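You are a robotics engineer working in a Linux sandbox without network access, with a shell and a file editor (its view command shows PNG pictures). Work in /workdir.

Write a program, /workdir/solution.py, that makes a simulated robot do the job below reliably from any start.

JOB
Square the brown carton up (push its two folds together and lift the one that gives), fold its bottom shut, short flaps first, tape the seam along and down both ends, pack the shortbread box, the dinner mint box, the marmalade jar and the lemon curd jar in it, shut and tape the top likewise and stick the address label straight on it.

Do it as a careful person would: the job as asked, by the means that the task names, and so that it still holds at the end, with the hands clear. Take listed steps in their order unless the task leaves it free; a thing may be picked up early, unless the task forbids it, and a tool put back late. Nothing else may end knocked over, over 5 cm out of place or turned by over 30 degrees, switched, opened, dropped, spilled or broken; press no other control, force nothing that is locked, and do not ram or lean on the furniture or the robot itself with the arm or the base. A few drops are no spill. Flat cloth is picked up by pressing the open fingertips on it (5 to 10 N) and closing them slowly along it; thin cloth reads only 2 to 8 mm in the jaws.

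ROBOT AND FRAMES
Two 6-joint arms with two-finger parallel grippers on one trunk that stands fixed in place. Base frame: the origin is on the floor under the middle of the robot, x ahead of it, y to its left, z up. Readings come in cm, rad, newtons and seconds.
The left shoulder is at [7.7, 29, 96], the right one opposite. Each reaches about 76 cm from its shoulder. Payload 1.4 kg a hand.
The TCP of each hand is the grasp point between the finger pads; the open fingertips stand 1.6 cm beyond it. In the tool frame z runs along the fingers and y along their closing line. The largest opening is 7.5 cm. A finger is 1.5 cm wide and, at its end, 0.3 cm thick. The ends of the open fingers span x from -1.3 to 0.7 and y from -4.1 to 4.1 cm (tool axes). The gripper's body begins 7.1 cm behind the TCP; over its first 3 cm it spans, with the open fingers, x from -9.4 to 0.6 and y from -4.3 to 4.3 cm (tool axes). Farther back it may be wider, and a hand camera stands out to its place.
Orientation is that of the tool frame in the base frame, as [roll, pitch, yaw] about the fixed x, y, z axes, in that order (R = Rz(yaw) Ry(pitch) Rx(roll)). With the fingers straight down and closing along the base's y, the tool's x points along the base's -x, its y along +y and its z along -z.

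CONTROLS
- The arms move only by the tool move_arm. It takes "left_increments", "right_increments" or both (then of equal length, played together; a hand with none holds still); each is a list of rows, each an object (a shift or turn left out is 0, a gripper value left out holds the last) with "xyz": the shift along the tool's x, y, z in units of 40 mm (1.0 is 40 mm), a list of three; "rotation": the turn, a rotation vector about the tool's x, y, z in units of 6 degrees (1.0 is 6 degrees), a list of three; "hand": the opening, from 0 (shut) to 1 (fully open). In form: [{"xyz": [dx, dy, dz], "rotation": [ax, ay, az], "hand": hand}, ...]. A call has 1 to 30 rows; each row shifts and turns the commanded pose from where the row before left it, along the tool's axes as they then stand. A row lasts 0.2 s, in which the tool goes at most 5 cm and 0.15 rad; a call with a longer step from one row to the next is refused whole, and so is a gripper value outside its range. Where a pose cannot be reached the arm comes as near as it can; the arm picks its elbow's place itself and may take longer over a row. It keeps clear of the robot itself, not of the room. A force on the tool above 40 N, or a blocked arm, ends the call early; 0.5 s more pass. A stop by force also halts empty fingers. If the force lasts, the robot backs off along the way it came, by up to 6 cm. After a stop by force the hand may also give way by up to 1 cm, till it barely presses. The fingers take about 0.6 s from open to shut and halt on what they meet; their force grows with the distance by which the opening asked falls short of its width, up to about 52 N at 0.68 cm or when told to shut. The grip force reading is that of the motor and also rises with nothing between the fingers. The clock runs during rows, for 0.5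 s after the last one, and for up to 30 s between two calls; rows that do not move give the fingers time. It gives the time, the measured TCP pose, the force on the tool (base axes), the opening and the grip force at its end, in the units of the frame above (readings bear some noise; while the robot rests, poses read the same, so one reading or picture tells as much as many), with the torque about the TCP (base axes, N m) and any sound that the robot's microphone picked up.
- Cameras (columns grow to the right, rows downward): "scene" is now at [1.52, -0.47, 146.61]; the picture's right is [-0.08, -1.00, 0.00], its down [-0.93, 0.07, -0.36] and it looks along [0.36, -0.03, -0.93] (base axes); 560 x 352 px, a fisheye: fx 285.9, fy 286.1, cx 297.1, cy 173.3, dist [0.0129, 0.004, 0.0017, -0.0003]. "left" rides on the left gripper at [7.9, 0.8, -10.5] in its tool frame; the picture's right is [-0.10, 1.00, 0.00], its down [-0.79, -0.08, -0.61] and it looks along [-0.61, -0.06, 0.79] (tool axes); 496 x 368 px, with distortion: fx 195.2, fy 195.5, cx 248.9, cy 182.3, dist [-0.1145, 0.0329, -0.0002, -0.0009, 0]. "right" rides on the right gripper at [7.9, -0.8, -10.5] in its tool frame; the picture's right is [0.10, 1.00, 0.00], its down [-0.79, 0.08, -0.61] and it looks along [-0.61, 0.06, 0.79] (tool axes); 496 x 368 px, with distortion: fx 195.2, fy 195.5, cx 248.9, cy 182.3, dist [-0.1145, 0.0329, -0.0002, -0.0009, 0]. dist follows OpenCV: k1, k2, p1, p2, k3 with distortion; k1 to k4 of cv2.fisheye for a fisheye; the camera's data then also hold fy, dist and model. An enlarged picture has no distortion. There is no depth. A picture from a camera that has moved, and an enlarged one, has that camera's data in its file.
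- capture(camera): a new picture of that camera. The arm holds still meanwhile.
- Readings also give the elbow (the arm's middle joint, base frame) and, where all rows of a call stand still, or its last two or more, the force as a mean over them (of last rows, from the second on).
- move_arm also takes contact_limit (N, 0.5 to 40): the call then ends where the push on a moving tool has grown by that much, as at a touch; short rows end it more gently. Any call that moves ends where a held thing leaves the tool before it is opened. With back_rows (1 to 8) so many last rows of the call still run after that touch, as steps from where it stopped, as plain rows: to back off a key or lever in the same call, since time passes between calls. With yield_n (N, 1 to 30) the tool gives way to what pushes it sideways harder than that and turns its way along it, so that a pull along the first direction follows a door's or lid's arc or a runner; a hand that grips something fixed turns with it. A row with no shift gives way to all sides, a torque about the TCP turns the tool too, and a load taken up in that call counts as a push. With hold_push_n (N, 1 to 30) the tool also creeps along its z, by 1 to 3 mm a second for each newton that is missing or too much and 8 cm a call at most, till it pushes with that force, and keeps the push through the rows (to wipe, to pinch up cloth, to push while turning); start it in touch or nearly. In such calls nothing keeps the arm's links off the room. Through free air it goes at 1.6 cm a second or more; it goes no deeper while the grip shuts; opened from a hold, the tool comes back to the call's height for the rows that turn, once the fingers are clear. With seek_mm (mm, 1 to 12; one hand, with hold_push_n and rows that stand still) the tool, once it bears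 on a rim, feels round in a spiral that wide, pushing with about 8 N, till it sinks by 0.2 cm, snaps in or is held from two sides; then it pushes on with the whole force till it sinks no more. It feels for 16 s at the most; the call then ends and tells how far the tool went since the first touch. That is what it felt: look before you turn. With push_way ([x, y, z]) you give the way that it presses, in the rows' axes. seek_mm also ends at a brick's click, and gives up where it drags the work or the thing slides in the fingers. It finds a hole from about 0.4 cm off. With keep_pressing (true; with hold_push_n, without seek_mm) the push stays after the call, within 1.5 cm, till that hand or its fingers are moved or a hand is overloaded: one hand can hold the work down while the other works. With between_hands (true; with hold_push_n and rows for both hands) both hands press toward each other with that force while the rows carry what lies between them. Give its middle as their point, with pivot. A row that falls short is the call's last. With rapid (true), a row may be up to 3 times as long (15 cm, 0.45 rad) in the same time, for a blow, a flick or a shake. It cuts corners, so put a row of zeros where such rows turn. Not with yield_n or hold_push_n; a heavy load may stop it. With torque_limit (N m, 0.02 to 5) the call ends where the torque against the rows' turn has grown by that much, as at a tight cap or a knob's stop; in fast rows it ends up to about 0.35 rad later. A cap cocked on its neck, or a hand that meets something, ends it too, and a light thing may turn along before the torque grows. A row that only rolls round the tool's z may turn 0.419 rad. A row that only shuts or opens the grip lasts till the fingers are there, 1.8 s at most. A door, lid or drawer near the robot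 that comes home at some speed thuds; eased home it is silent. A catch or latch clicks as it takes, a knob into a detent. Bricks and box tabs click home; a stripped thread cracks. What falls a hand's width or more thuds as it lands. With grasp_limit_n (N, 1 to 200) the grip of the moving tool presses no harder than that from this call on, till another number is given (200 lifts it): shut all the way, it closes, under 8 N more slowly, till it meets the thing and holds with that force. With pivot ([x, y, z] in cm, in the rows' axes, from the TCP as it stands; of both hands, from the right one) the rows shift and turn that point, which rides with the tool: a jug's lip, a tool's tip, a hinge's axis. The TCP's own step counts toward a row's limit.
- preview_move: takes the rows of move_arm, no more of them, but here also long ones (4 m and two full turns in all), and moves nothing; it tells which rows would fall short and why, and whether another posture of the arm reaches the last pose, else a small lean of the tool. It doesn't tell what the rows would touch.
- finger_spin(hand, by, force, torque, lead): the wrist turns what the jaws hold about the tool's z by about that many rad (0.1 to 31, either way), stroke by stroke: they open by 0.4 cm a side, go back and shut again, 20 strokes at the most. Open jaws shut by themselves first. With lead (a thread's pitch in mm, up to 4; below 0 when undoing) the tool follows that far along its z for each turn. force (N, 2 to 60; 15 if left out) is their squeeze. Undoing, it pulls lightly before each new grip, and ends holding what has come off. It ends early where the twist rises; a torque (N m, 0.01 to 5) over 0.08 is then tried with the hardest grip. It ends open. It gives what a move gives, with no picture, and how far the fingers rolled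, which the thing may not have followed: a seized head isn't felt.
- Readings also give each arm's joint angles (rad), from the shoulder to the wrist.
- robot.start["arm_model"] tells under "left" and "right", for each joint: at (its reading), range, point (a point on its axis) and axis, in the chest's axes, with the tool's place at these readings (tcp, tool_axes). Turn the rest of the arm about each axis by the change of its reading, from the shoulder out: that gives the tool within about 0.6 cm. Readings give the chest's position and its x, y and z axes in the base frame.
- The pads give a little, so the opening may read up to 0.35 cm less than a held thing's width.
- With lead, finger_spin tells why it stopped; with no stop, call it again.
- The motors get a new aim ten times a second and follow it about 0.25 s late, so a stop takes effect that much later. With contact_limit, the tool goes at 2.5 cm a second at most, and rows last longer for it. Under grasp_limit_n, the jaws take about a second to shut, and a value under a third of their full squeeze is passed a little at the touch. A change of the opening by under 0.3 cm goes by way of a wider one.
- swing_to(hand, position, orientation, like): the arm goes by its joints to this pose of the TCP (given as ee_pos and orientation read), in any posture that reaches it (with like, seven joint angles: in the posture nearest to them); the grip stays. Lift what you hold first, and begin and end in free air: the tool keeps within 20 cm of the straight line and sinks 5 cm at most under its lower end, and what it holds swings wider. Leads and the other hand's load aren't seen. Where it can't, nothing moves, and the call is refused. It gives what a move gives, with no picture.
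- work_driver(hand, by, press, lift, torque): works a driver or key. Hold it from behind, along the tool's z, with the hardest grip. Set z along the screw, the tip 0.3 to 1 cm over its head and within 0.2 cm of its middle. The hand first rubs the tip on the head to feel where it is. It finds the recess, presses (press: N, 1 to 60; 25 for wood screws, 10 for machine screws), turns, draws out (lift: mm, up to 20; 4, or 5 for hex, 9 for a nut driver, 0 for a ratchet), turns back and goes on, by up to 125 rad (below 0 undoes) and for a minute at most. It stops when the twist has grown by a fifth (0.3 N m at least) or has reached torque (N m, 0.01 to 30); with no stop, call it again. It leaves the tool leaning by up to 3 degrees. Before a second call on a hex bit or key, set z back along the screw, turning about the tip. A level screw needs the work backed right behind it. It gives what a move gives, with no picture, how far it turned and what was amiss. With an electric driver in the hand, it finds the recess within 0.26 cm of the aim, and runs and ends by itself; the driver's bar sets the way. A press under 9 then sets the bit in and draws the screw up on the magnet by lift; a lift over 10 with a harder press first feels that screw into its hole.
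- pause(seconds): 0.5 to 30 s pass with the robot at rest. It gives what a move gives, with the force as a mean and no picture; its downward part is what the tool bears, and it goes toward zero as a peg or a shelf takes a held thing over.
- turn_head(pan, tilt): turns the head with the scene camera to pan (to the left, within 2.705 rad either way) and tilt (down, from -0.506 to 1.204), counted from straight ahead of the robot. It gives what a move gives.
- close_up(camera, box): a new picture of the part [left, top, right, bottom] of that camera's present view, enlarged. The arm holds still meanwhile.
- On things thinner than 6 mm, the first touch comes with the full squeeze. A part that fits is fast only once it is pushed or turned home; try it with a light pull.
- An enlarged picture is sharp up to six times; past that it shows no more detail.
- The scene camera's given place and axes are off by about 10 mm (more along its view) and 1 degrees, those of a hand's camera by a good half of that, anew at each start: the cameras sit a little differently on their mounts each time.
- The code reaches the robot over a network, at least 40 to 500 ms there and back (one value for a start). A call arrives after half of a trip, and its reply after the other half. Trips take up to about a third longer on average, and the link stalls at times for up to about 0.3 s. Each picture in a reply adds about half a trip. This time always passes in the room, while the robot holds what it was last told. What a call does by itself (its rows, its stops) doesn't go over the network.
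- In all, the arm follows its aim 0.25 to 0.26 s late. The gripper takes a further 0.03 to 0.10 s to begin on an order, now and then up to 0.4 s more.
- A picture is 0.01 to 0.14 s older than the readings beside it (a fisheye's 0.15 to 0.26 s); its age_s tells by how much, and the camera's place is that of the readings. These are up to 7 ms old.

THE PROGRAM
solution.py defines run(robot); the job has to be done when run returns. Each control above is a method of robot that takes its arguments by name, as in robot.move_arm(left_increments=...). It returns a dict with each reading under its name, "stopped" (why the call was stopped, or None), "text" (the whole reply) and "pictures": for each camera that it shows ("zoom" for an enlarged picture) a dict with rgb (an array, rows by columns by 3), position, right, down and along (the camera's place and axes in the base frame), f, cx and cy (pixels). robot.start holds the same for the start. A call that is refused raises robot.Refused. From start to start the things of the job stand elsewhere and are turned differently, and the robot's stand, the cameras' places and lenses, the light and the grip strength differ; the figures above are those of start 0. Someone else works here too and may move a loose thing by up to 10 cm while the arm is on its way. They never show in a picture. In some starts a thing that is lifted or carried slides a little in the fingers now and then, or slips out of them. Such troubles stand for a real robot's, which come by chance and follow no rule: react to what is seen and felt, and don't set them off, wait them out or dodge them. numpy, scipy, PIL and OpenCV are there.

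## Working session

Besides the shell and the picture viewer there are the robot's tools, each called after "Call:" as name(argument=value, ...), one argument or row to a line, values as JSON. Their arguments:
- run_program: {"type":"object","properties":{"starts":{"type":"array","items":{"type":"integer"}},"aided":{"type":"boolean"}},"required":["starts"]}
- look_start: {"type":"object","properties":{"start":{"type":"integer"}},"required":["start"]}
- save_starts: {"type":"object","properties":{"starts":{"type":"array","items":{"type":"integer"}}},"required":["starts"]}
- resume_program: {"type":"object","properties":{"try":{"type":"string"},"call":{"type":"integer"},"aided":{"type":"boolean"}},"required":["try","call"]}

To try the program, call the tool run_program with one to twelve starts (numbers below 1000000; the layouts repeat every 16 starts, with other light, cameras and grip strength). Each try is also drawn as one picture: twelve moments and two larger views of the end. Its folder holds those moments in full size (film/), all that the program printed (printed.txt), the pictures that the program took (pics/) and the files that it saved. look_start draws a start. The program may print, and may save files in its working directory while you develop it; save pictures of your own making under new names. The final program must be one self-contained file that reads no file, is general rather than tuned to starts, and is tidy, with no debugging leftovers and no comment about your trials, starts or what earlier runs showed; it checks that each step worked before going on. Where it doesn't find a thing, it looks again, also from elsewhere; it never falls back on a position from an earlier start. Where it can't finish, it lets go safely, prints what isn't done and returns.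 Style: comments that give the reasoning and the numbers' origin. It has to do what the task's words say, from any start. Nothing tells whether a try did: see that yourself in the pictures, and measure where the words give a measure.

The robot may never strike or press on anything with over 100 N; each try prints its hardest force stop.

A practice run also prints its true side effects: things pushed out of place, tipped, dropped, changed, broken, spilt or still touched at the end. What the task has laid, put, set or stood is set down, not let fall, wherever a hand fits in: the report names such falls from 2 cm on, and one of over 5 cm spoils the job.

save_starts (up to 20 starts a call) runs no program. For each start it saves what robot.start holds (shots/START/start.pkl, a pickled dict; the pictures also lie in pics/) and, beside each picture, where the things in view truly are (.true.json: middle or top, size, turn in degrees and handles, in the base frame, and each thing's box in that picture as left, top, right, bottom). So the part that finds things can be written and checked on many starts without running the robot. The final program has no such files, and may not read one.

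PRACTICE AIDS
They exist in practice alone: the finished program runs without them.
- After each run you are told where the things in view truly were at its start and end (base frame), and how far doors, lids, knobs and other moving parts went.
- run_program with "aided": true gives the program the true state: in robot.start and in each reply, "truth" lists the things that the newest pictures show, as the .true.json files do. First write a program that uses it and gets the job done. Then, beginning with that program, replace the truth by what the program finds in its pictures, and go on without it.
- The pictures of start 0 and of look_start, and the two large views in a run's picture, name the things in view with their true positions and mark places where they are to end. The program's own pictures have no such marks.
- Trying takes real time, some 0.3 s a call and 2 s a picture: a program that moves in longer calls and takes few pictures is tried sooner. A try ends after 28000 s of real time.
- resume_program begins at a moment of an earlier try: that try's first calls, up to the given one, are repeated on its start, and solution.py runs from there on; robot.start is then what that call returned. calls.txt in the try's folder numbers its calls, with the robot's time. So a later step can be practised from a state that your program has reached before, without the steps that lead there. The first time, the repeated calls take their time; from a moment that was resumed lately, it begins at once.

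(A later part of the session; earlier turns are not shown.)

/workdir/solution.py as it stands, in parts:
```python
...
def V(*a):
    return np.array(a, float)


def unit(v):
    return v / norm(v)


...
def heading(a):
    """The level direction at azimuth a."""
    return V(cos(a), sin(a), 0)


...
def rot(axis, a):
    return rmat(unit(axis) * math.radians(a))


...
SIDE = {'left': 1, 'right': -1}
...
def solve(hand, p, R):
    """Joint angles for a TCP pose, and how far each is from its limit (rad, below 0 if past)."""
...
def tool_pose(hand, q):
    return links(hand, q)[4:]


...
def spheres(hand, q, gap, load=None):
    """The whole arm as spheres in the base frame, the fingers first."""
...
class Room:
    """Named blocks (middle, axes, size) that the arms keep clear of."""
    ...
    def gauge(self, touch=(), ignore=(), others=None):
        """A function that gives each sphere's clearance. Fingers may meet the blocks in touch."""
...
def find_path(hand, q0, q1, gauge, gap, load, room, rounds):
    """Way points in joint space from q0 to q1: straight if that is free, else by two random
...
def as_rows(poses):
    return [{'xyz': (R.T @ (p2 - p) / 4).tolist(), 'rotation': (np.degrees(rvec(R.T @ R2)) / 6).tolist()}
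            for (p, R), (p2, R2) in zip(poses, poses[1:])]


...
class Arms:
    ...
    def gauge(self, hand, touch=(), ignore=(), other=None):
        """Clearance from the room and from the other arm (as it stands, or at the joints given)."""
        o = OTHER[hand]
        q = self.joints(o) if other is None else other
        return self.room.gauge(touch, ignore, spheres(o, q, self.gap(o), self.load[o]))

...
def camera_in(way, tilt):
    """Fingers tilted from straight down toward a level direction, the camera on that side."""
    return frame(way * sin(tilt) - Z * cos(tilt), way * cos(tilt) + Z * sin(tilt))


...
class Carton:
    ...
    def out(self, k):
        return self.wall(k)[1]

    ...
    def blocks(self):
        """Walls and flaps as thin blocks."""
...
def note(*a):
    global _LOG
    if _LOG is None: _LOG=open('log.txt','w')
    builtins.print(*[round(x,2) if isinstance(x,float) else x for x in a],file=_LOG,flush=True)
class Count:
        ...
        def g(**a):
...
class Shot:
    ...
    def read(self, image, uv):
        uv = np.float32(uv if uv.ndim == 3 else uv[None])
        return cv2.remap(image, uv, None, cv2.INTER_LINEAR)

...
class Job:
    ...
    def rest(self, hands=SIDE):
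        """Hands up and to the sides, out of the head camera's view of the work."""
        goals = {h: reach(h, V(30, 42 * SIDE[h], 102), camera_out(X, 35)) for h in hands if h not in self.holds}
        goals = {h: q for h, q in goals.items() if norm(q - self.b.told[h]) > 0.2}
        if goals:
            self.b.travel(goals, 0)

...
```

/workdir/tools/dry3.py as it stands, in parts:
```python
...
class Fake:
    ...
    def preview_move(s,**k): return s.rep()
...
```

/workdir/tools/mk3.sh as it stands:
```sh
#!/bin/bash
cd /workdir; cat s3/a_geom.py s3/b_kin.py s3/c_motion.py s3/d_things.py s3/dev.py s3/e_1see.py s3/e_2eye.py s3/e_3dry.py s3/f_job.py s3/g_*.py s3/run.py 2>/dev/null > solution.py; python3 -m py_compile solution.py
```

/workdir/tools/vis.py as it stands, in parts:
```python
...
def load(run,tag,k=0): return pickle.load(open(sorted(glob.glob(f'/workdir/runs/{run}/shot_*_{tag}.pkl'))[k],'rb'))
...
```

```bash
cd /workdir; cat s3/a_geom.py s3/d_things.py s3/dev.py s3/e_3dry.py s3/run.py
```

```text
import math
from contextlib import suppress
from itertools import product

import cv2
import numpy as np
from scipy.optimize import least_squares

# ---------------------------------------------------------------- geometry
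# Lengths are in cm and forces in N. Angles are in degrees, except for joints.

X, Y, Z = np.eye(3)
I3 = np.eye(3)
ZERO = np.zeros(3)
norm = np.linalg.norm


def V(*a):
    return np.array(a, float)


def unit(v):
    return v / norm(v)


def cross(a, b):
    return V(a[1] * b[2] - a[2] * b[1], a[2] * b[0] - a[0] * b[2], a[0] * b[1] - a[1] * b[0])


def sin(a):
    return math.sin(math.radians(a))


def cos(a):
    return math.cos(math.radians(a))


def wrap(a, period=360):
    return (a + period / 2) % period - period / 2


def heading(a):
    """The level direction at azimuth a."""
    return V(cos(a), sin(a), 0)


def azimuth(v):
    return math.degrees(math.atan2(v[1], v[0]))


def rmat(v):
    """Rotation vector (rad) to matrix."""
    return cv2.Rodrigues(np.array(v, float))[0]


def rvec(R):
    """Matrix to rotation vector (rad), exact for small turns too."""
    v = V(R[2, 1] - R[1, 2], R[0, 2] - R[2, 0], R[1, 0] - R[0, 1]) / 2
    s, c = norm(v), (np.trace(R) - 1) / 2
    if c < -0.99:
        return cv2.Rodrigues(R)[0].ravel()
    return v * (math.atan2(s, c) / s if s > 1e-9 else 1.0)


def rot(axis, a):
    return rmat(unit(axis) * math.radians(a))


def frame(z, x):
    """The axes with the given z, and x as near the given one as can be."""
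    z = unit(z)
    x = unit(x - z * (x @ z))
    return np.column_stack([x, cross(z, x), z])


DOWN = frame(-Z, -X)


class Failed(Exception):
    """A step could not be done."""



def expect(ok, otherwise):
    if not ok:
        raise Failed(otherwise)


# ---------------------------------------------------------------- the things

TABLE = 74.0
LENGTH, WIDTH, HEIGHT = 24.0, 17.0, 10.0  # the carton, between its creases
FLAP, CARD = 8.5, 0.35
PANELS = ('left', 'right', 'far', 'near')
SHUT = dict.fromkeys(PANELS, 90.0)
LYING, ON_FLAPS, ON_BOTTOM = TABLE + 8.8, TABLE + 13.6, TABLE + 5.3  # height of its middle


class Carton:
    """The carton as a tube with a middle, a long axis u (toward its left end) and an axis n toward
    the flaps being worked on. `angle` is that of its corners (0 flat, 90 square). `flaps` are the
    angles of the four flaps at n (0 in line with their walls, 90 shut); `taped` says whether
    those at the other end are shut."""

    def __init__(self, mid, u, n, angle=90.0, flaps=None, taped=False):
        self.mid, self.u, self.n, self.angle, self.taped = mid, u, n, angle, taped
        self.flaps = flaps or dict.fromkeys(PANELS, 0.0)
        self.w = cross(u, n)
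        self.across = self.w * sin(angle) - u * cos(angle)  # along the end walls
        self.axes = np.column_stack([u, -self.w, n])

    def but(self, **changes):
        now = {k: getattr(self, k) for k in ('mid', 'u', 'n', 'angle', 'taped')}
        flaps = {k: changes.pop(k, a) for k, a in self.flaps.items()}
        return Carton(**{**now, 'flaps': flaps, **changes})

    def turned(self, R, mid):
        return self.but(mid=mid, u=R @ self.u, n=R @ self.n)

    def rolled(self, a):
        """Turned by quarters about its long axis, and back on the table."""
        c = self.turned(rot(self.u, a), self.mid)
        return c.but(mid=V(*c.mid[:2], LYING if abs(c.n[2]) < 0.5 else ON_BOTTOM if c.taped and c.n[2] > 0 else ON_FLAPS))

    def at(self, u=0.0, w=0.0, z=0.0):
        """A point counted from the middle of the rim."""
        return self.mid + self.u * u + self.w * w + self.n * (HEIGHT / 2 + z)

    def wall(self, k):
        """Middle, outward normal and length of a wall."""
        s = 1 if k in ('left', 'far') else -1
        if k in SIDE:
            return self.mid + s * self.u * LENGTH / 2, s * cross(self.n, self.across), WIDTH
        return self.mid + s * self.across * WIDTH / 2, s * self.w, LENGTH

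    def out(self, k):
        return self.wall(k)[1]

    def flap(self, k, a):
        """Hinge, direction and outward normal of a flap at angle a. The long flaps hinge 0.4 cm
        higher, so that they lie on the short ones."""
        mid, out, _ = self.wall(k)
        hinge = mid + self.n * (HEIGHT / 2 + (0 if k in SIDE else 0.4))
        return hinge, self.n * cos(a) - out * sin(a), out * cos(a) + self.n * sin(a)

    def blocks(self):
        """Walls and flaps as thin blocks."""
        found = {}
        for k in PANELS:
            mid, out, length = self.wall(k)
            side, under = cross(self.n, out), 0 if self.taped else FLAP
            found['box wall ' + k] = (mid + out * CARD / 2 - self.n * under / 2, np.column_stack([self.n, side, -out]),
                                      V(HEIGHT + under + 0.3, length + CARD, CARD))
            hinge, along, normal = self.flap(k, self.flaps[k])
            found['box flap ' + k] = (hinge + along * FLAP / 2 + normal * CARD / 2,
                                      np.column_stack([along, side, -normal]),
                                      V(FLAP, length - (0.6 if k in SIDE else 0), CARD))
        if self.taped:
            found['box floor'] = (self.mid - self.n * HEIGHT / 2, self.axes, V(LENGTH, WIDTH, 0.6))
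        return found

    def corners(self):
        return np.vstack([corners(*block) for block in self.blocks().values()])

    def edges(self):
        """Points along the edges of its outline, as spheres without size."""
        local = (self.corners() - self.mid) @ self.axes
        steps = np.linspace(local.min(0), local.max(0), 7)
        rim = [steps[ijk, (0, 1, 2)] for ijk in np.ndindex(7, 7, 7) if sum(k in (0, 6) for k in ijk) > 1]
        return carried(np.c_[rim, np.zeros(len(rim))], self.mid, self.axes)


def corners(mid, axes, size):
    return mid + (np.array([(i, j, k) for i in (-1, 1) for j in (-1, 1) for k in (-1, 1)]) * size / 2) @ axes.T


GOODS = {'shortbread box': V(11, 5, 3.6), 'dinner mint box': V(9, 4.5, 3),
         'marmalade jar': V(5.2, 5.2, 6), 'lemon curd jar': V(5.2, 5.2, 6)}

# The label overhangs its feeder by 2.4 cm; the fingertips take 1.4 cm of that.
LABEL, LABEL_Z, LABEL_PINCH = V(11.4, 7.6), TABLE + 7.5, 4.3
LABEL_PLACE = -3.6  # from the seam

GOODS_WEIGHT = 1.5
# Their places in the carton (along u, along w), in packing order: the jars side by side at the right end.
SLOTS = {'shortbread box': (2.3, 3.4), 'dinner mint box': (1.5, -3.4), 'marmalade jar': (-8, 3.5), 'lemon curd jar': (-7.7, -3.5)}

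# The tape gun's frame has its origin in the roller, x from the handle toward the roller, y toward
# the side of the tape roll, and z up as it lies on its side. Spheres are (x, y, z, radius).
GUN_Z, ROLLER_R, GUN_WEIGHT, GUN_MASS_AT = TABLE + 2.9, 1.25, 4.4, V(-9.6, 4.5, 0)
GUN_MIDDLE, GUN_GRIP = V(-14.1, 5, 0), V(-21, 3.3, -0.5)
GUN = np.array([(0, 0, z, ROLLER_R) for z in (-1.5, 0, 1.5)] + [(-1.7, 2.2, z, 0.5) for z in (-2, 0, 2)]
               + [(-10.6 + 3.2 * cos(a), 5.7 + 3.2 * sin(a), 0, 2.7) for a in range(0, 360, 45)]
               + [(x, 3.3, 0, 1.4) for x in (-18, -21, -24, -26.5, -28.2)]
               + [(x, 0, -2.5, 0.4) for x in (-4, -8, -12, -16)])


def gun_blocks(roller, R):
    return {'gun body': (roller + R @ V(-7.5, 5, 0), R, V(17.5, 12.5, 5.8)),
            'gun handle': (roller + R @ V(-23, 3.3, 0), R, V(13, 3, 3))}


def carried(balls, origin, R):
    return np.c_[origin + balls[:, :3] @ R.T, balls[:, 3]]


def outline(mid, axes, size):
    """One of the goods as three spheres in a row."""
    return carried(np.array([(k * (size[0] - size[1]) / 2, 0, 0, size[1] / 2) for k in (-1, 0, 1)]), mid, axes)


# What a hand has to keep clear while it carries a thing.
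SHAPES = {'gun': GUN, **{name: outline(ZERO, I3, size) + (0, 0, 0, 0.4) for name, size in GOODS.items()}}


# ---------------------------------------------------------------- dev only
import pickle, builtins, glob, time, os, json
np.set_printoptions(precision=1,suppress=True,linewidth=220,legacy='1.25')
_LOG=None; DRY=bool(os.environ.get('DRY'))
def note(*a):
    global _LOG
    if _LOG is None: _LOG=open('log.txt','w')
    builtins.print(*[round(x,2) if isinstance(x,float) else x for x in a],file=_LOG,flush=True)
class Count:
    def __init__(s,r): s._r=r; s.calls=0; s.start=r.start; s.Refused=r.Refused; s.truth={t['name']:t for t in r.start.get('truth',[])}; s.now=dict(s.truth); s.shots=[]
    def __getattr__(s,k):
        if k.startswith('_'): raise AttributeError(k)
        f=getattr(s._r,k)
        def g(**a):
            s.calls+=1; r=f(**a)
            if 'truth' in r: s.now={t['name']:t for t in r['truth']}; s.truth.update(s.now)
            if r.get('stopped'): note('STOP',s.calls,r['stopped'][:80],[r[h+'_finger_gap'] for h in SIDE])
            if k=='move_arm' and max(norm(r[h+'_force']) for h in SIDE)>27: note('  force',s.calls,[V(*r[h+'_force']).round() for h in SIDE])
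            if r.get('heard'): note('  heard',s.calls,r['heard'])
            for l in r.get('text','').split('\n')*(k!='preview_move'):
                if 'short by' in l or 'out of reach' in l: note('  !!',s.calls,l[:250])
            return r
        return g
def _dump(o): return {k:(('obj',type(x).__name__,_dump(x)) if type(x).__module__==__name__ and not isinstance(x,Count) and k!='b' else _plain(x)) for k,x in o.__dict__.items() if k not in('robot','b','room','eye','masks')}
def _plain(x): return x
def _load(o,d):
    for k,x in d.items():
        if isinstance(x,tuple) and len(x)==3 and isinstance(x[0],str) and x[0]=='obj': v=globals()[x[1]].__new__(globals()[x[1]]); _load(v,x[2]); x=v
        o.__dict__[k]=x
def save(j,name):
    r=j.b.robot; pickle.dump((r.calls,r.truth,r.now,_dump(j),_dump(j.b),_dump(j.eye),j.room.blocks),open(f'ck_{name}.pkl','wb')); note('== ckpt',name,'call',r.calls,'t',j.b.last['time'])
def restore(robot,run,name):
    n,tr,now,dj,db,de,bl=pickle.load(open(glob.glob(f'/workdir/runs/{run}*/ck_{name}.pkl')[0],'rb'))
    r=Count(robot); r.calls=n; r.truth=tr; r.now=now
    if os.environ.get('DRY'): robot.st=dict(db['last'])
    r.start=db['last']; Eye.mount=lambda s,h:None; j=Job(r); _load(j,dj); _load(j.b,db); _load(j.eye,de); j.room.blocks=bl; return j
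def state(b):
    t=b.robot.now; g=lambda k:t.get('brown carton '+k,{}).get('now',np.nan); c=t.get('brown carton',{})
    return f"| C{c.get('centre')} y{c.get('yaw')} t{c.get('tilt')} wall {g('left wall'):.0f} bot "+' '.join(f"{g(k+' bottom flap'):.0f}" for k in('left','right','front','back'))+' top '+' '.join(f"{g(k+' top flap'):.0f}" for k in('left','right','front','back'))
def whois(b,h,q,gap,**k):
    s=spheres(h,q,gap,b.load[h]); best=[]
    for n in b.room.blocks:
        if n.startswith(tuple(k.get('ignore',()))): continue
        r=Room(); r.blocks={n:b.room.blocks[n]}; d=r.gauge(k.get('touch',()))(s); best.append((round(d.min(),1),n,int(d.argmin())))
    o=OTHER[h]; t=spheres(o,k.get('other',b.joints(o)),b.gap(o),b.load[o]); d=norm(s[:,None,:3]-t[:,:3],axis=2)-t[:,3]-s[:,3:]
    best.append((round(d.min(),1),'arm',int(np.unravel_index(d.argmin(),d.shape)[0])))
    return sorted(best,key=lambda x:x[0])[:2]
def dproject(c,P):
    d=np.atleast_2d(P)-c['position']; x,y,z=d@c['right'],d@c['down'],d@c['along']; k=c.get('dist')
    r=np.hypot(x,y)+1e-12; t=np.arctan2(r,z); s=t*(1+k[0]*t**2+k[1]*t**4+k[2]*t**6+k[3]*t**8)/r
    return np.column_stack([c['cx']+c['f']*x*s,c['cy']+c['fy']*y*s])[0]
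if DRY:
    def expect(ok,why):
        if not ok: note('  (dry)',why)
    def pressing(h,q,*a,**k): return q
def flat_truth(T):
    w=T['brown carton inside']; n=-heading(w['yaw']+90); u=cross(n,Z); return Carton(V(*w['top'][:2],TABLE+.68)-4.5*n-8.5*u,u,n,2.)
def carton_truth(T,g):
    nm={'left':'brown carton left wall','right':'brown carton right wall','A':'brown carton','B':'brown carton back wall'}
    P={k:V(*T[n]['centre']) for k,n in nm.items() if n in T}
    a=T.get(nm['left'],T.get(nm['right'],{})).get('now',180-T.get(nm['B'],{}).get('now',90))
    def make(v): return g.turned(rot(Z,v[2]),g.mid+V(v[0],v[1],v[3])).but(angle=a if not g.taped else 90.)
    def f(v):
        c=make(v); W=[c.wall(k)[0]+c.out(k)*.17 for k in PANELS]
        return np.concatenate([min((w-p for w in (W[:2] if k in SIDE else W[2:])),key=norm) for k,p in P.items()]+[v*.003])
    r=least_squares(f,np.zeros(4)); c=make(r.x); end='top' if g.taped else 'bottom'; c.flaps=dict(c.flaps)
    for k in PANELS:
        h=c.flap(k,0)[0]; cand=[t for n,t in T.items() if end+' flap' in n and norm(V(*t['pivot'])-h)<3]
        if cand: c.flaps[k]=cand[0]['now']
    return c,len(P),np.abs(r.fun).max()
def gun_truth(T,R0):
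    t=T.get('red tape gun')
    if t is None or 'handles' not in t: return None
    c=V(*t['centre']); hd=V(*t['handles'][0])-c
    def f(v):
        R=rmat(v)@R0; e=heading(t['yaw']); hz=np.abs(R[2])@V(30.7,12.5,5.8)
        return np.r_[(R@V(-9.34,-1.7,0)-hd)/.05,(np.degrees(np.arccos(np.clip(R[2,2],-1,1)))-t['tilt'])/.3,cross(e,R[:,0])[2]/(.005*np.hypot(*R[:2,0])+1e-3),(hz-np.diff(t['foot_top_z']))/.1,v*.1]
    r=least_squares(f,np.zeros(3)); R=rmat(r.x)@R0
    return c-R@GUN_MIDDLE,R,np.abs(r.fun).max()

def keep(e,tag,shot):
    r=e.b.robot
    if not DRY: pickle.dump((shot.pic,r.now,{k:v for k,v in e.b.last.items() if k not in('pictures','truth')},e.room.blocks),open(f'shot_{r.calls:03d}_{tag}.pkl','wb'))
def told_carton(j,found):
    q,c=found; s=f'  see#{j.b.robot.calls} {q:.2f} {c.mid} {azimuth(c.u):.0f} n{c.n[2]:.0f} a{c.angle:.0f} {[round(x) for x in c.flaps.values()]}'
    try:
        t=carton_truth(j.b.robot.now,c); s+=f' | err {c.mid-t[0].mid} {azimuth(c.u)-azimuth(t[0].u):.0f} a{t[0].angle:.0f} {[round(x) for x in t[0].flaps.values()]} res {t[2]:.1f}'
    except Exception: pass
    note(s)
TRUE={'gun':'red tape gun','label':'address label'}
def told_thing(j,name,found):
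    q,o,R=found; t=j.b.robot.now.get(TRUE.get(name,name)); m=o+R@GUN_MIDDLE if name=='gun' else o
    e=m-V(*t['centre']) if t else None
    if q<.7 or e is None or norm(e)>.5: note('  thing',j.b.robot.calls,name,q,m,e,t and (t['yaw'],t.get('tilt')))
def told_gun(j,found):
    q,o,R=found; was=j.held('right'); t=None if DRY else gun_truth(j.b.robot.now,R)
    note('   gun',q,'moved',o-was[0],np.degrees(rvec(R@was[1].T)).round(),'err',t and o-t[0])
def told_roll(j,key,look):
    c=j.c; note('roll',j.b.robot.calls,np.array(key[:3]),(j.held('right')[0]-c.at())@np.column_stack([c.u,c.w,Z]))
def told_packed(j,name,hand):
    if DRY:
        c=j.c; j.packed=getattr(j,'packed',{}); j.packed[name]=(j.slot(name,hand)[0],c.axes,GOODS[name]); return
    j.b.robot.capture(camera=hand); t=j.b.robot.now.get(name); c=j.c
    note('packed',name,t and ((V(*t['centre'])-c.at())@np.column_stack([c.u,c.w,Z]),t.get('tilt')))
def told_inside(j,hand,q,name):
    if getattr(j,'packed',None):
        r=Room(); r.blocks=j.packed; d=r.gauge()(spheres(hand,q,GOODS[name][1]+1.2)); note('inside',name,d.min(),d.argmin())

if DRY:
  class Eye(Eye):
    def __init__(s,b): s.b=b; s.room=b.room; s.view=None
    def overview(s): return None
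    def calibrate(s):
        t=s.b.robot.truth; d=t.get('microwave timer dial',t.get('microwave power dial')); s.o=o=V(d['centre'][0]-58,d['centre'][1]-46.6,0); s.front=30+o[0]; s.side=-59+o[1]; s.furnish(V(s.front,s.side,TABLE-3))
    def flat_carton(s): return 1,flat_truth(s.b.robot.truth)
    def find(s,name,shot):
        t=s.b.robot.truth.get(TRUE.get(name,name)) or {'centre':s.o+V(51.4,-41.6,76.9),'yaw':10}; R=rot(Z,t['yaw']+90*(name=='label'))
        return 1,V(*t['centre'])-(name=='gun')*R@GUN_MIDDLE,R
    def confirm(s,name,o,R): return 1,o,R
    def below(s,name,o,R,h): return 1,o,R
    def held_gun(s,o,R): return 1,o,R
    def label(s,o,R,h=None): return 1,o,R
    def tape(s,c): return [1,1]
    def carton(s,g): return 1,g[0]


def run(robot, begin=0):
    job = Job(Count(robot)) if not begin else restore(robot, *begin)
    steps = [('find the things', job.survey),
             ('square the carton up', job.square_up),
             ('stand it on its top', lambda: job.attempt(job.stand_up)),
             ('fold the bottom shut', lambda: job.fold_flaps(135)),
             ('turn the tape gun round', lambda: job.attempt(job.turn_gun)),
             ('tape the bottom', lambda: job.attempt(job.tape)),
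             ('turn the carton over', job.turn_over),
             *[(f'pack the {name}', lambda name=name: job.attempt(job.pack, name, tries=4)) for name in SLOTS],
             ('fold the top shut', lambda: job.fold_flaps(117)),
             ('tape the top', lambda: job.attempt(job.tape)),
             ('put the tape gun back', lambda: job.attempt(job.put_gun_back)),
             ('stick the label on', job.stick_label)]
    if begin: steps = steps[begin[1] + 1:]
    for k, (_, step) in enumerate(steps):
        try:
            step()
            save(job, k + (begin[1] + 1 if begin else 0))
        except Exception as trouble:
            import traceback; note('FAILED' if isinstance(trouble, Failed) else 'CRASH', trouble if isinstance(trouble, Failed) else traceback.format_exc()[-900:])
            print(f'Stopped because {trouble}. Not done: ' + ', '.join(name for name, _ in steps[k:]))
            with suppress(Failed, robot.Refused):
                job.let_go()
            return
    note('DONE')
    print('The carton is packed, taped and labelled.')
```

```bash
cd /workdir; cat tools/lg.sh; ls runs | tail -12; W=190 tools/lg.sh 065_start1 "beside" 75
```

```text
#!/bin/bash
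# lg.sh run_start from-pattern nlines
grep -a -v "^   feel\|^   -\?[0-9]" /workdir/runs/$1/log.txt | grep -a -v "${X:-zzzz}" | sed 's/np.float64//g;s/array//g;s/ bot [-0-9nan ]*top [-0-9nan ]*$//;s/  */ /g;s/\[ /[/g;s/\. / /g;s/; the commanded.*//;s/(the readings.*//' | grep -a -A${3:-40} -m1 "${2:-.}" | cut -c1-${W:-150}
061_start6
062_start4
062_start5
063_start0
063_start1
063_start2
063_start4
064_start0
065_start1
065_start4
065_start7
065_start8
beside 0.4 0 [([0.9, -4 , -9.1]), ([-0.9, 4 , -9.1])]
 approach 0.91 0.04
squeeze {'left': ([0 , 0 , 0.3]), 'right': ([0 , 0 , 0.6])} 0.25
(2, 5) [-0 0.1 0 ] [9 -40.4 0.8] | C[29.8, -2.9, 74.2] y-78.0 t0 wall 2
(2, 26) [0.1 -0.4 0.2] [8.9 -39.6 0.8] | C[29.8, -2.8, 74.2] y-79.0 t0 wall 2
(14, 26) [0.1 -0.8 0.4] [8.7 -39.7 4.1] | C[29.6, -3.2, 74.3] y-79.0 t1 wall 13
(38, 5) [0.5 -2.9 0 ] [8.6 -40.4 10.1] | C[30.2, -5.9, 74.2] y-79.0 t0 wall 35
nearer 1.84 -0.05
STOP 56 stopped in row 4 (left hand): the force on the tool passed its limit at 40 N (th [0.0, 0.0]
AGAIN <lambda> stopped in row 4 (left hand): the force on the tool passed its limit at 40 N 
anchor left [-0.1 -0.1 -0.1] {'right'}
anchor right [0 0.1 0 ] set()
 see#62 0.94 [32.3 -15.1 77.6] 102 n0 a23 [0, 2, 4, 0] | err [0.2 0 -0.2] 0 a20 [0, 0, 0, 0] res 0.0
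beside 0.4 0 [([0.8, -4 , -9.1]), ([-0.8, 4 , -9.1])]
 approach 0.97 0.01
squeeze {'left': ([0 , 0 , 0.3]), 'right': ([0 , 0 , 0.6])} 0.75
(124, 2.8) [0.3 -0.2 1.5] [3.8 -18 11.2] | C[31.6, -12.2, 74.2] y-84.0 t0 wall 135
(142, 3.5) [-1.6 11.6 12.5] [3.5 -15.4 11 ] | C[31.3, -9.7, 74.2] y-85.0 t0 wall 135
(75, 0) [-1.6 11.6 12.5] [5.9 -28 15.1] | C[31.3, -9.7, 74.2] y-85.0 t0 wall 92
 see#82 0.96 [31.5 -9.6 82.6] 95 n0 a92 [4, 2, 2, 0] | err [0.2 -0.1 -0.2] -0 a92 [4, 0, -1, 0] res 0.0
== ckpt 1 call 82 t 132.3
carry [34 -2 82.6] 94 0.1 [0, 7.5]
 approach 0.99 0.05
clamped [([-0.9, 11.3, 0.5]), ([0.6, -11.9, -0.7])] | CNone yNone tNone wall 62
carried [([-0.7, 10.2, 0.8]), ([-0.1, -11.5, -0.3])] | CNone yNone tNone wall 54
 see#88 0.91 [35 -2.3 82 ] 102 n0 a68 [2, 0, 1, 1] | err [0.2 0 -0.2] -0 a67 [3, 0, -1, 1] res 0.0
AGAIN stand_up the arms cannot move the carton to any free place
 see#93 0.92 [34.9 -2.2 82 ] 102 n0 a68 [2, 0, 1, 1] | err [0.2 0 -0.2] 0 a67 [2, 0, -1, 1] res 0.0
carry [36 0 87.6] 88 0.11 [0, 7.5]
 approach 0.91 0.01
clamped [([-1.8, 11.8, 0.5]), ([2.5, -12.5, -0.5])] | C[34.5, 0.8, 74.2] y-76.0 t0 wall 66
carried [([-0.5, 11.9, 0 ]), ([0.4, -12.1, 0.7])] | C[27.8, 0.0, 87.6] y-82.0 t90 wall 78
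 see#107 0.90 [36.6 -0.6 87.2] 98 n1 a78 [3, 1, -1, -1] | err [0.1 -0.1 -0.4] 0 a78 [3, 1, -1, 0] res 0.0
carry [36 -8 87.2] 90 0.2 [7.5, 7.5]
 approach 0.9 0.04
clamped [([-1.9, 12.1, -0 ]), ([1.8, -12.2, -0.3])] | C[28.1, -2.0, 87.6] y-81.0 t90 wall 88
carried [([-0.3, 12.4, -0.1]), ([0.1, -12.5, -0.6])] | C[27.4, -8.1, 87.6] y-87.0 t90 wall 87
 see#114 0.91 [36.1 -8.3 87.2] 93 n1 a87 [4, 0, -1, -1] | err [0 -0 -0.4] 0 a87 [3, 1, -1, -1] res 0.0
== ckpt 2 call 114 t 208.3
 see#115 0.91 [36.1 -8.3 87.2] 93 n1 a87 [4, 0, -1, -1] | err [0 -0 -0.4] 0 a87 [3, 1, -1, -1] res 0.0
 approach 0.9 0.04
short 135 | C[27.5, -8.7, 87.6] y-87.0 t90 wall 88
 see#121 0.91 [36.2 -8.7 87.2] 93 n1 a88 [90, 90, -2, -2] | err [0 -0.1 -0.4] 0 a88 [80, 84, -2, -2] res 0.0
work 1.21 26 -0.03 -37.64
carry [34 -10 87.2] 94 0.2 [7.5, 7.5]
 approach 0.91 0.03
clamped [([-0.8, 12.3, 0.2]), ([0.6, -12.7, -0.4])] | C[27.7, -9.3, 87.6] y-86.0 t90 wall 88
carried [([-0.3, 12.4, 0.2]), ([1.4, -12.7, -0.5])] | C[26.2, -10.9, 87.6] y-86.0 t90 wall 90
 see#128 0.90 [35.2 -10.2 87.3] 94 n1 a90 [90, 82, 0, -4] | err [0.3 -0 -0.3] 0 a90 [80, 84, 0, -1] res 0.0
AGAIN to_work the arms cannot move the carton to any free place
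 see#134 0.93 [35.2 -10.3 87.2] 94 n1 a90 [90, 82, 0, -4] | err [0.3 -0 -0.4] -0 a90 [90, 84, -1, -1] res 0.0
 thing 144 label 0.77 [54.9 -21.7 81.5] [2.1 0.8 -0 ] (-97.0, 0)
work 1.59 34 1.51 -34.48
carry [38 -6 87.2] 134 0.13 [7.5, 0]
 approach 0.89 0.1
clamped [([-0.8, 12.3, 0.2]), ([1.3, -12.3, -0.3])] | C[27.1, -11.3, 87.6] y-85.0 t90 wall 92
carried [([-8.7, 8 , -0 ]), ([8.4, -8.8, -0.9])] | C[31.4, -12.9, 87.8] y-47.0 t90 wall 92
 !! 153 left hand out of reach, approached as far as the arm can: row 7 (row 7: the arm would meet the robot's body; short by 0.6 cm and 0.0 rad)
AGAIN to_work a pose is out of reach
 !! 155 left hand out of reach, approached as far as the arm can: row 1 (row 1: the arm would meet the robot's body; short by 1.2 cm and 0.0 rad)
anchor left [-0.3 0.1 -0.2] {'right'}
anchor right [-0 0 0.] set()
 see#161 0.93 [37.7 -6.9 87.2] 133 n1 a93 [88, 84, -1, -2] | err [0.3 -0.2 -0.4] -0 a92 [88, 84, -1, -1] res 0.0
work 1.21 27 1.54 0.13
 approach 0.95 0.02
bar | C[31.3, -12.9, 87.6] y-47.0 t90 wall 92 bot 98 107 -1 -1 top 1 nan 0 nan [0.5 0.3 -0.2]
far 40 | C[31.7, -12.7, 87.6] y-42.0 t90 wall 88 bot 97 106 -1 30 top 1 nan 2 nan [-2.4 7.6 7.8]
far 90 | C[32.0, -11.8, 87.6] y-44.0 t90 wall 88 bot 90 90 -2 90 top 1 nan -0 nan [-4.8 5.5 1.6]
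 see#178 0.97 [38.2 -6.1 87.2] 136 n1 a88 [91, 90, 48, -2] | err [0.2 -0.2 -0.4] 0 a88 [91, 89, 48, -1] res 0.0
 approach 0.98 0.02
near 40 | C[31.7, -12.1, 87.6] y-44.0 t90 wall 90 bot 87 87 47 45 top nan nan nan nan [3.2 -6.5 7 ]
near 90 | C[31.5, -12.3, 87.6] y-44.0 t90 wall nan bot 90 90 89 45 top nan 0 nan nan [4.9 -4.9 1.9]
 see#185 0.96 [37.7 -6 87.1] 136 n1 a88 [90, 84, 46, 46] | err [0.2 -0.1 -0.5] -0 a89 [90, 88, 46, 46] res 0.0
== ckpt 3 call 185 t 359.3
 gun hover 0.93 [-0 0 -0.]
gun gap 2.22
```

```bash
cd /workdir; grep -v 'feel\|^   [-0-9]' runs/065_start4*/log.txt | cut -c1-200 | head -70
```

```text
calibrated [-0.  -0.1 -0.7] [0.3 0.6 0.1] [ 50.2 -13.4] 0.88
  see#5 0.89 [ 29.3 -12.6  74.4] 91 n0 a2 [0, 0, 1, 0] | err [-0.2 -0.  -0.3] 1 a2 [0, 0, 0, 0] res 0.0
== ckpt 0 call 11 t 2.6
place dinner mint box right 4.52 [56.2 -5.9 75.5] [48.  14.7 75.5]
  below 0.99 [ 0.2 -0.4 -0.3] 0.47
pinch dinner mint box right 4.48 [ 0.7  1.7 -0.1]
set 0.26 4.48 | C[29.4, -4.1, 74.2] y-89.0 t0 wall 2 bot 0 nan 0
beside 0.41 0 [array([ 0.1, -4.1, -9.1]), array([-0.1,  4.1, -9.1])]
  approach 0.89 0.02
squeeze {'left': array([0. , 0. , 0.3]), 'right': array([ 0.,  0., -0.])} 0.02
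(2, 5) [-0.1 -0.1  0. ] [  1.  -41.3   0.7] | C[29.4, -4.2, 74.2] y-89.0 t0 wall 2 bot 0 nan 0 0 top 0 nan 0 0
(2, 26) [-0.2 -0.6  0.3] [  0.8 -40.6   0.8] | C[29.4, -4.2, 74.2] y-89.0 t0 wall 2 bot 0 nan 0 0 top 0 nan 0 0
(14, 26) [-0.1 -1.   0.4] [  0.7 -40.7   4.1] | C[29.4, -4.6, 74.2] y-90.0 t0 wall 14 bot 0 nan 0 0 top 0 nan 0 0
(38, 5) [ 0.8 -6.   1.6] [  0.3 -39.4  10.5] | C[30.0, -8.6, 74.2] y-90.0 t0 wall 2 bot -1 nan 1 0 top 0 nan 0 -0
nearer 6.67 -0.05
(3, -3) [ 0.   0.2 -0.1] [  1.1 -42.    0.8] | C[30.0, -8.9, 74.6] y-89.0 t2 wall 2 bot -1 nan 1 0 top 0 nan 0 -0
AGAIN <lambda> the fold did not give
  see#48 0.88 [ 30.  -17.5  74.4] 92 n0 a2 [0, 0, 1, 0] | err [-0.1 -0.1 -0.3] 1 a2 [0, 0, 0, 0] res 0.0
beside 0.39 1 [array([ 0.1, -4.1, -9.1]), array([ 0.5,  3.3, -9.4])]
  approach 0.88 0.03
squeeze {'left': array([0. , 0. , 0.4]), 'right': array([ 0.,  0., -0.])} 0.01
(2, 5) [-0.1 -0.1  0.1] [  1.2 -41.3   0.7] | C[29.8, -8.4, 74.3] y-88.0 t0 wall 3 bot -1 nan 1 0 top 0 nan 0 -0
(2, 26) [-0.1 -0.7  0.3] [  1.  -40.6   0.7] | C[29.8, -8.4, 74.3] y-89.0 t0 wall 3 bot -1 nan 1 0 top 0 nan 0 -0
(14, 26) [ 0.1 -1.1  0.5] [  0.8 -40.5   4.4] | C[29.9, -8.8, 74.4] y-89.0 t1 wall 16 bot -1 nan 1 0 top 0 nan 0 -0
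(38, 5) [ 0.  -3.2  0.1] [  0.9 -41.   10.1] | C[29.8, -11.5, 74.3] y-89.0 t1 wall 38 bot -1 nan 1 0 top 0 nan 0 -0
nearer 2.04 -0.32
STOP 74 stopped in row 5 (left hand): the force on the tool passed its limit at 40 N (th [0.0, 0.0]
AGAIN <lambda> stopped in row 5 (left hand): the force on the tool passed its limit at 40 N (the readings are from after the stop); the commanded pose is now the measured one
anchor left [0.  0.  0.1] {'right'}
anchor right [-0.   0.   0.1] set()
  see#80 0.89 [ 29.9 -20.1  75. ] 88 n0 a4 [0, 0, 1, 0] | err [-0.1 -0.1 -0.3] 1 a6 [0, 0, -1, 0] res 0.0
beside 0.37 2 [array([-0.1, -4.1, -9.1]), array([ 2.3,  3.9, -8.9])]
  approach 0.9 0.06
squeeze {'left': array([0. , 0. , 0.3]), 'right': array([ 0. ,  0. , -0.1])} -0.2
(2, 5) [-0.1 -0.2  0. ] [ -1.  -41.3   0.6] | C[30.1, -10.1, 74.2] y-92.0 t0 wall 5 bot 0 nan 0 -1 top 0 nan 0 0
  force 104 [array([ 1., 24., -1.]), array([ -0., -27.,  -0.])]
(2, 26) [-0.1 -0.7  0.3] [ -1.1 -40.5   0.9] | C[30.1, -10.1, 74.2] y-92.0 t0 wall 6 bot 0 nan 0 -1 top 0 nan 0 0
(14, 26) [ 0.1 -1.1  0.5] [ -1.4 -40.2   4.4] | C[30.1, -10.4, 74.2] y-93.0 t0 wall 18 bot 0 nan 0 2 top 0 nan 0 0
(38, 5) [ 0.  -5.   1.1] [ -1.9 -39.2  10.2] | C[29.7, -15.0, 74.7] y-88.0 t2 wall 5 bot -0 nan 0 0 top 0 nan 0 0
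nearer 5.69 -0.32
(3, -3) [ 0.2  0.2 -0.1] [ -1.  -42.    0.8] | C[29.0, -15.8, 74.6] y-85.0 t2 wall 2 bot -0 nan 0 0 top 0 nan 0 0
AGAIN <lambda> the fold did not give
  see#112 0.86 [ 29.7 -24.3  74.6] 96 n0 a2 [0, 1, 3, 0] | err [-0.2 -0.1 -0.1] 0 a2 [0, 1, 0, 0] res 0.0
beside 0.38 0 [array([-1.1, -4. , -9.1]), array([ 4.3,  4.5, -7.8])]
  approach 0.98 0.13
  !! 130 right hand out of reach, approached as far as the arm can: row 18 (row 18: the arm would meet the robot's body; short by 0.3 cm and 0.052 rad)
AGAIN <lambda> a pose is out of reach
anchor left [-0.  -0.1 -0.1] {'right'}
anchor right [ 0.1  0.1 -0.1] set()
  see#137 0.78 [ 29.7 -24.4  74.6] 96 n0 a2 [0, 2, 3, 0] | err [-0.1 -0.1 -0.1] 0 a2 [0, 2, 0, 0] res 0.0
beside 0.38 0 [array([-1. , -4. , -9.1]), array([ 4.4,  4.5, -7.8])]
  approach 0.96 0.14
  !! 156 right hand out of reach, approached as far as the arm can: row 21 (row 21: the arm would meet the robot's body; short by 0.3 cm and 0.052 rad)
AGAIN <lambda> a pose is out of reach
anchor left [-0. -0. -0.] {'right'}
anchor right [-0.   0.  -0.1] set()
  see#163 0.82 [ 29.7 -24.4  74.6] 96 n0 a2 [0, 1, 3, 0] | err [-0.2 -0.1 -0.1] 1 a2 [0, 1, 0, 0] res 0.0
beside 0.38 0 [array([-1.2, -4. , -9.1]), array([ 4.6,  4.4, -7.7])]
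  approach 0.96 0.08
  !! 182 right hand out of reach, approached as far as the arm can: row 20 (row 20: the arm would meet the robot's body; short by 0.3 cm and 0.052 rad)
AGAIN <lambda> a pose is out of reach
  !! 185 right hand out of reach, approached as far as the arm can: row 2 (row 2: the arm would meet the robot's body; short by 0.7 cm and 0.0 rad)
  !! 186 right hand out of reach, approached as far as the arm can: row 1 (row 1: the arm would meet the robot's body; short by 0.7 cm and 0.0 rad)
  !! 187 right hand out of reach, approached as far as the arm can: row 1 (row 1: the arm would meet the robot's body; short by 1.2 cm and 0.0 rad)
anchor left [-0.  -0.1 -0. ] {'right'}
anchor right [-0.  -0.1  0. ] set()
  see#191 0.83 [ 29.7 -24.3  74.6] 96 n0 a2 [0, 2, 3, 0] | err [-0.1 -0.1 -0.1] 0 a2 [0, 2, 0, 0] res 0.0
beside 0.39 0 [array([-1. , -4. , -9.1]), array([ 4.3,  4.4, -7.8])]
  approach 0.95 0.21
squeeze {'left': array([0. , 0. , 0.2]), 'right': array([ 0. ,  0. , -0.3])} 0.11
```

```bash
cd /workdir; cp -r s3 s3_bak_0810; tools/mk3.sh; cp solution.py /tmp/full.py; cat >> solution.py <<'EOF'

def run(robot):
    import re
    job = Job(Count(robot)); b = job.b
    job.rest()
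    rng = np.random.default_rng(1); out = []
    deck = Room().gauge()
    while len(out) < 420:
        hand = ('left', 'right')[len(out) % 2]
        az = rng.uniform(-180, 180); tilt = rng.uniform(0, 80)
        R = camera_in(heading(az), tilt) @ rot(Z, rng.choice([0, 180, 90, -90]) + rng.normal(0, 20))
        p = V(rng.uniform(30, 42), SIDE[hand] * rng.uniform(-15, 45), rng.uniform(75, 100))
        d = unit(V(-1, 0, 0) + rng.normal(0, 0.3, 3) * V(0, 1, 1))
        qs = []
        for k in range(60):
            q, slack = solve(hand, p + d * 0.5 * k, R)
            if slack.min() < 0.02: break
            c = deck(spheres(hand, q, 0)).min()
            if c < -2.5: break
            qs.append((q, c))
        if len(qs) < 10 or qs[0][1] < 6 or qs[-1][1] > 3: continue
        qs = qs[-22:]
        try: way = find_path(hand, b.told[hand], qs[0][0], b.gauge(hand), 0, None, 6, 30)
        except Failed: continue
        if len(way) > 2: continue
        pre = [a + (c - a) * k / 4 for a, c in zip([b.told[hand]] + way, way) for k in range(1, 5)]
        rows = as_rows([tool_pose(hand, q) for q in [b.told[hand]] + pre + [q for q, c in qs[1:]]])
        try: r = robot.preview_move(**{hand + '_increments': rows})
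        except robot.Refused as e: note('refused', str(e)[:100]); continue
        out.append((hand, [q for q, c in qs], len(pre), r['text']))
    pickle.dump(out, open('body.pkl', 'wb'))
    note(out[0][3]); note(out[1][3]); note(out[2][3])
EOF
```

```text
(no output)
```

Call:
run_program(
  starts=[4],
  aided=true,
)

```text
start 4: the program ran to its end; ended at 107 s after 421 calls; force stops 0; side effects: none; picture: runs/066_start4/film.png
truly, at the start (base frame, cm): brown carton middle [29.4, -4.1, 74.2], turned -89.0 degrees; shortbread box middle [37.1, 20.9, 75.8], turned 102.0 degrees; brown carton inside top [24.9, -4.1, 82.8], turned -89.0 degrees; dinner mint box middle [56.4, -5.9, 75.5], turned 73.0 degrees; marmalade jar middle [45.8, 24.8, 77.0], turned -80.0 degrees; lemon curd jar middle [28.7, 21.1, 77.0], turned -16.0 degrees; address label middle [58.9, -28.2, 81.5], turned -85.0 degrees; microwave timer dial middle [43.0, 41.7, 100.7], turned to 0.0 degrees (shut 0.0, open 300.0); brown carton front bottom flap middle [20.0, -4.1, 74.2], turned to 0.0 degrees (shut 90.0, open 0.0); brown carton left bottom flap middle [20.4, -0.6, 74.9], turned to 0.0 degrees (shut 90.0, open 0.0); brown carton left wall middle [29.4, -0.5, 74.9], turned to 2.0 degrees (shut 90.0, open 0.0); brown carton back wall middle [29.6, -21.0, 75.2], turned to 178.0 degrees (shut 90.0, open 0.0); brown carton back bottom flap middle [20.2, -21.1, 75.2], turned to 0.0 degrees (shut 90.0, open 0.0); brown carton left top flap middle [38.4, -0.5, 74.9], turned to 0.0 degrees (shut 90.0, open 0.0); brown carton front top flap middle [38.8, -4.0, 74.2], turned to 0.0 degrees (shut 90.0, open 0.0); brown carton back top flap middle [38.9, -21.0, 75.2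], turned to 0.0 degrees (shut 90.0, open 0.0)
truly, at the end (base frame, cm): brown carton middle [29.4, -4.1, 74.2], turned -89.0 degrees; shortbread box middle [37.1, 20.9, 75.8], turned 102.0 degrees; brown carton inside top [24.9, -4.1, 82.8], turned -89.0 degrees; dinner mint box middle [56.4, -5.9, 75.5], turned 73.0 degrees; marmalade jar middle [45.8, 24.8, 77.0], turned -80.0 degrees; lemon curd jar middle [28.7, 21.1, 77.0], turned -16.0 degrees; address label middle [58.9, -28.2, 81.5], turned -85.0 degrees; microwave timer dial middle [43.0, 41.7, 100.7], turned to 0.0 degrees (shut 0.0, open 300.0); microwave power dial middle [43.0, 41.7, 110.4], turned to 180.0 degrees (shut 0.0, open 180.0); microwave door middle [45.8, 64.6, 105.1], turned to 0.0 degrees (shut 0.0, open 100.0); red tape gun middle [36.4, -50.2, 76.9], turned 15.0 degrees; brown carton right wall middle [29.6, -24.6, 74.5], turned to 2.0 degrees (shut 90.0, open 0.0); brown carton right top flap middle [38.6, -24.5, 74.5], turned to -0.0 degrees (shut 90.0, open 0.0); brown carton back wall middle [29.6, -21.0, 75.2], turned to 178.0 degrees (shut 90.0, open 0.0); brown carton back bottom flap middle [20.2, -21.1, 75.2], turned to 0.0 degrees (shut 90.0, open 0.0); brown carton back top flap middle [38.9, -21.0, 75.2], turned to 0.0 degrees (shut 90.0, open 0.0)
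truly, parts that move: microwave timer dial turns from 0 (shut) to 300 (open) degrees: 0 at the start, 0 to 0 on the way, 0 at the end; brown carton front bottom flap turns from 90 (shut) to 0 (open) degrees: 0 at the start, 0 to 0 on the way, 0 at the end; brown carton left bottom flap turns from 90 (shut) to 0 (open) degrees: 0 at the start, 0 to 0 on the way, 0 at the end; brown carton left wall turns from 90 (shut) to 0 (open) degrees: 2 at the start, 2 to 2 on the way, 2 at the end; brown carton back wall turns from 90 (shut) to 0 (open) degrees: 178 at the start, 178 to 178 on the way, 178 at the end; brown carton back bottom flap turns from 90 (shut) to 0 (open) degrees: 0 at the start, 0 to 0 on the way, 0 at the end; brown carton left top flap turns from 90 (shut) to 0 (open) degrees: 0 at the start, 0 to 0 on the way, 0 at the end; brown carton front top flap turns from 90 (shut) to 0 (open) degrees: 0 at the start, 0 to 0 on the way, 0 at the end
```

```bash
cd /workdir; cut -c1-600 runs/066_start4/log.txt | tail -8; cat tools/hdr.py; cat > /tmp/body.py <<'EOF'
exec(open('/workdir/tools/hdr.py').read())
import re
out=pickle.load(open('/workdir/runs/066_start4/body.pkl','rb'))
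deck=Room(); deck.blocks={'deck':deck.blocks['deck']}; g=deck.gauge(); pole=Room(); pole.blocks={'p':pole.blocks['pole']}; gp=pole.gauge()
rows=[]
for hand,qs,npre,text in out:
    m=re.search(r"row (\d+): the arm would meet the robot's body",text)
    if not m:
        if 'every row' not in text: continue
        s=spheres(hand,qs[-1],0); c=g(s); rows.append((0,c.min(),c.argmin(),hand,s[c.argmin()])); continue
    k=int(m.group(1))-npre
    if k<=0: print('early',k,g(spheres(hand,qs[0],0)).min()); continue
    s=spheres(hand,qs[k],0); c=g(s); rows.append((1,c.min(),c.argmin(),hand,s[c.argmin()]))
print(len(rows))
hit=[r for r in rows if r[0]]
print(np.percentile([r[1] for r in hit],[0,5,25,50,75,95,100]))
for r in sorted(hit,key=lambda r:-r[1])[:25]: print(round(r[1],1),r[2],r[3],r[4])
import collections
d=collections.defaultdict(list)
for r in hit: d[r[2]].append(r[1])
for k in sorted(d): print(k,len(d[k]),np.percentile(d[k],[0,50,100]))
print('free',np.percentile([r[1] for r in rows if not r[0]],[0,5,25,50,75,95,100]))
EOF
cp /tmp/full.py solution.py; python3 /tmp/body.py
```

```text
left hand would fall short: row 23, 24, 25 (row 23: the arm would meet the robot's body; short by 0.5 cm and 0.0 rad; no clear posture reaches the last pose from here; it does with the tool turned by [-0.262, -0.052, -0.017] rad about the base axes)
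right hand would fall short: row 4, 5, 6, 7, 8, 9, 10, 11, 12, 13, 14, 15, 16, 17, 18, 19, 20, 21, 22, 23, 24, 25 (row 4: the arm would meet the robot's body; short by 3.5 cm and 0.14 rad; another posture of the arm reaches the last pose)
left hand would fall short: row 22, 23, 24, 25 (row 22: the arm would meet the robot's body; short by 0.6 cm and 0.0 rad; no clear posture reaches the last pose from here)
import os,sys,pickle,json,glob,importlib.util,numpy as np
os.environ["DRY"]="1"; os.chdir('/workdir/tmp')
sp=importlib.util.spec_from_file_location('sol','/workdir/solution.py'); S=importlib.util.module_from_spec(sp); sys.modules['sol']=S; sp.loader.exec_module(S)
globals().update({k:v for k,v in S.__dict__.items() if not k.startswith('__')})
class R0: start=pickle.load(open('/workdir/shots/0/start.pkl','rb')); Refused=Exception; st=None
def truth(n): return {t['name']:t for t in json.load(open(f'/workdir/shots/{n}/pics/000_scene.true.json'))['things']}
early 0 6.405055950287258
early 0 4.262237492172155
early 0 -1.531436489026325
early 0 -0.17293841588445208
early 0 3.2740095223537167
early 0 -0.38959445889981437
early 0 -0.4234007493629276
early 0 -0.7705078811807264
early 0 -0.6761072992933133
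early -1 0.2572531179219983
409
[-2.5 -2.2 -1.4 -0.8 -0.3  4.2 13. ]
13.0 68 right [  6.5 -31.3 106.    4. ]
12.4 1 right [  3.9  -7.8 101.6   0.2]
10.6 1 right [11.4  7.9 99.8  0.2]
9.5 17 left [14.4  5.8 98.7  0.2]
9.5 1 right [13.1 -1.2 98.7  0.2]
8.8 17 left [15.1  9.9 98.   0.2]
8.0 1 right [ 9.6  6.4 97.2  0.2]
7.9 17 left [ 7.5  9.3 97.1  0.2]
5.8 0 left [ 8.8  1.5 95.   0.2]
5.6 1 right [  6.1 -17.7  94.8   0.2]
5.1 56 right [ 3.6  0.6 96.2  2.1]
5.0 16 left [12.   7.  94.2  0.2]
4.9 0 right [ 3.9  1.3 94.1  0.2]
4.7 0 left [ 7.5 -3.1 93.9  0.2]
4.2 7 left [21.6 33.2 89.5  0.9]
4.2 7 left [21.4 36.1 90.3  0.9]
3.9 56 right [ 14.  -31.4  95.    2.1]
3.5 16 left [  5.3 -13.1  92.7   0.2]
3.5 0 right [ 16.7 -35.3  92.7   0.2]
3.4 1 right [11.5 -1.7 92.6  0.2]
3.0 11 right [ 20.5 -29.6  90.2   1.2]
2.9 17 left [10.  21.2 92.1  0.2]
2.6 17 right [ 13.5 -16.6  91.8   0.2]
2.3 56 left [12.  27.7 93.4  2.1]
2.3 17 left [ 10.5 -11.4  91.5   0.2]
0 20 [-1.9 -0.3  5.8]
1 13 [-2.3  2.  12.4]
2 4 [-1.2 -0.6  0.4]
3 3 [-2.2 -1.7  1.8]
4 5 [-0.8 -0.6  2.3]
5 2 [-1.9 -1.6 -1.3]
7 11 [-1.7 -0.8  4.2]
8 2 [-1.9 -1.4 -0.8]
10 3 [-2.3 -1.9 -1.7]
11 4 [-2.2 -0.6  3. ]
12 2 [-2.  -1.8 -1.6]
13 3 [-1.1 -0.9 -0.6]
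15 2 [0.2 1.2 2.2]
16 15 [-0.9 -0.1  5. ]
17 17 [-2.4  1.1  9.5]
18 5 [-1.4 -0.5 -0.3]
20 12 [-2.2 -0.9 -0.4]
21 2 [-1.1 -0.1  1. ]
23 3 [-1.4 -1.3 -0.3]
24 2 [-1.7 -1.1 -0.6]
26 2 [-2.1 -2.1 -2.1]
29 2 [-1.5 -1.3 -1.1]
31 6 [-2.  -1.2 -0.5]
32 14 [-2.1 -0.9 -0.4]
35 10 [-2.2 -0.9  2.1]
39 3 [-1.3 -1.  -0.8]
40 3 [-2.2 -0.7 -0.6]
43 2 [-1.6 -1.2 -0.8]
44 13 [-2.2 -0.8  0.9]
46 2 [-0.6 -0.5 -0.3]
47 28 [-2.4 -1.   2. ]
48 1 [-1.7 -1.7 -1.7]
56 58 [-2.4 -1.   5.1]
57 3 [-2.5 -1.6 -0.4]
58 7 [-1.9 -0.8  0. ]
68 1 [13. 13. 13.]
free [-2.5 -2.4 -2.2 -0.3  1.8  9.1 13.6]
```

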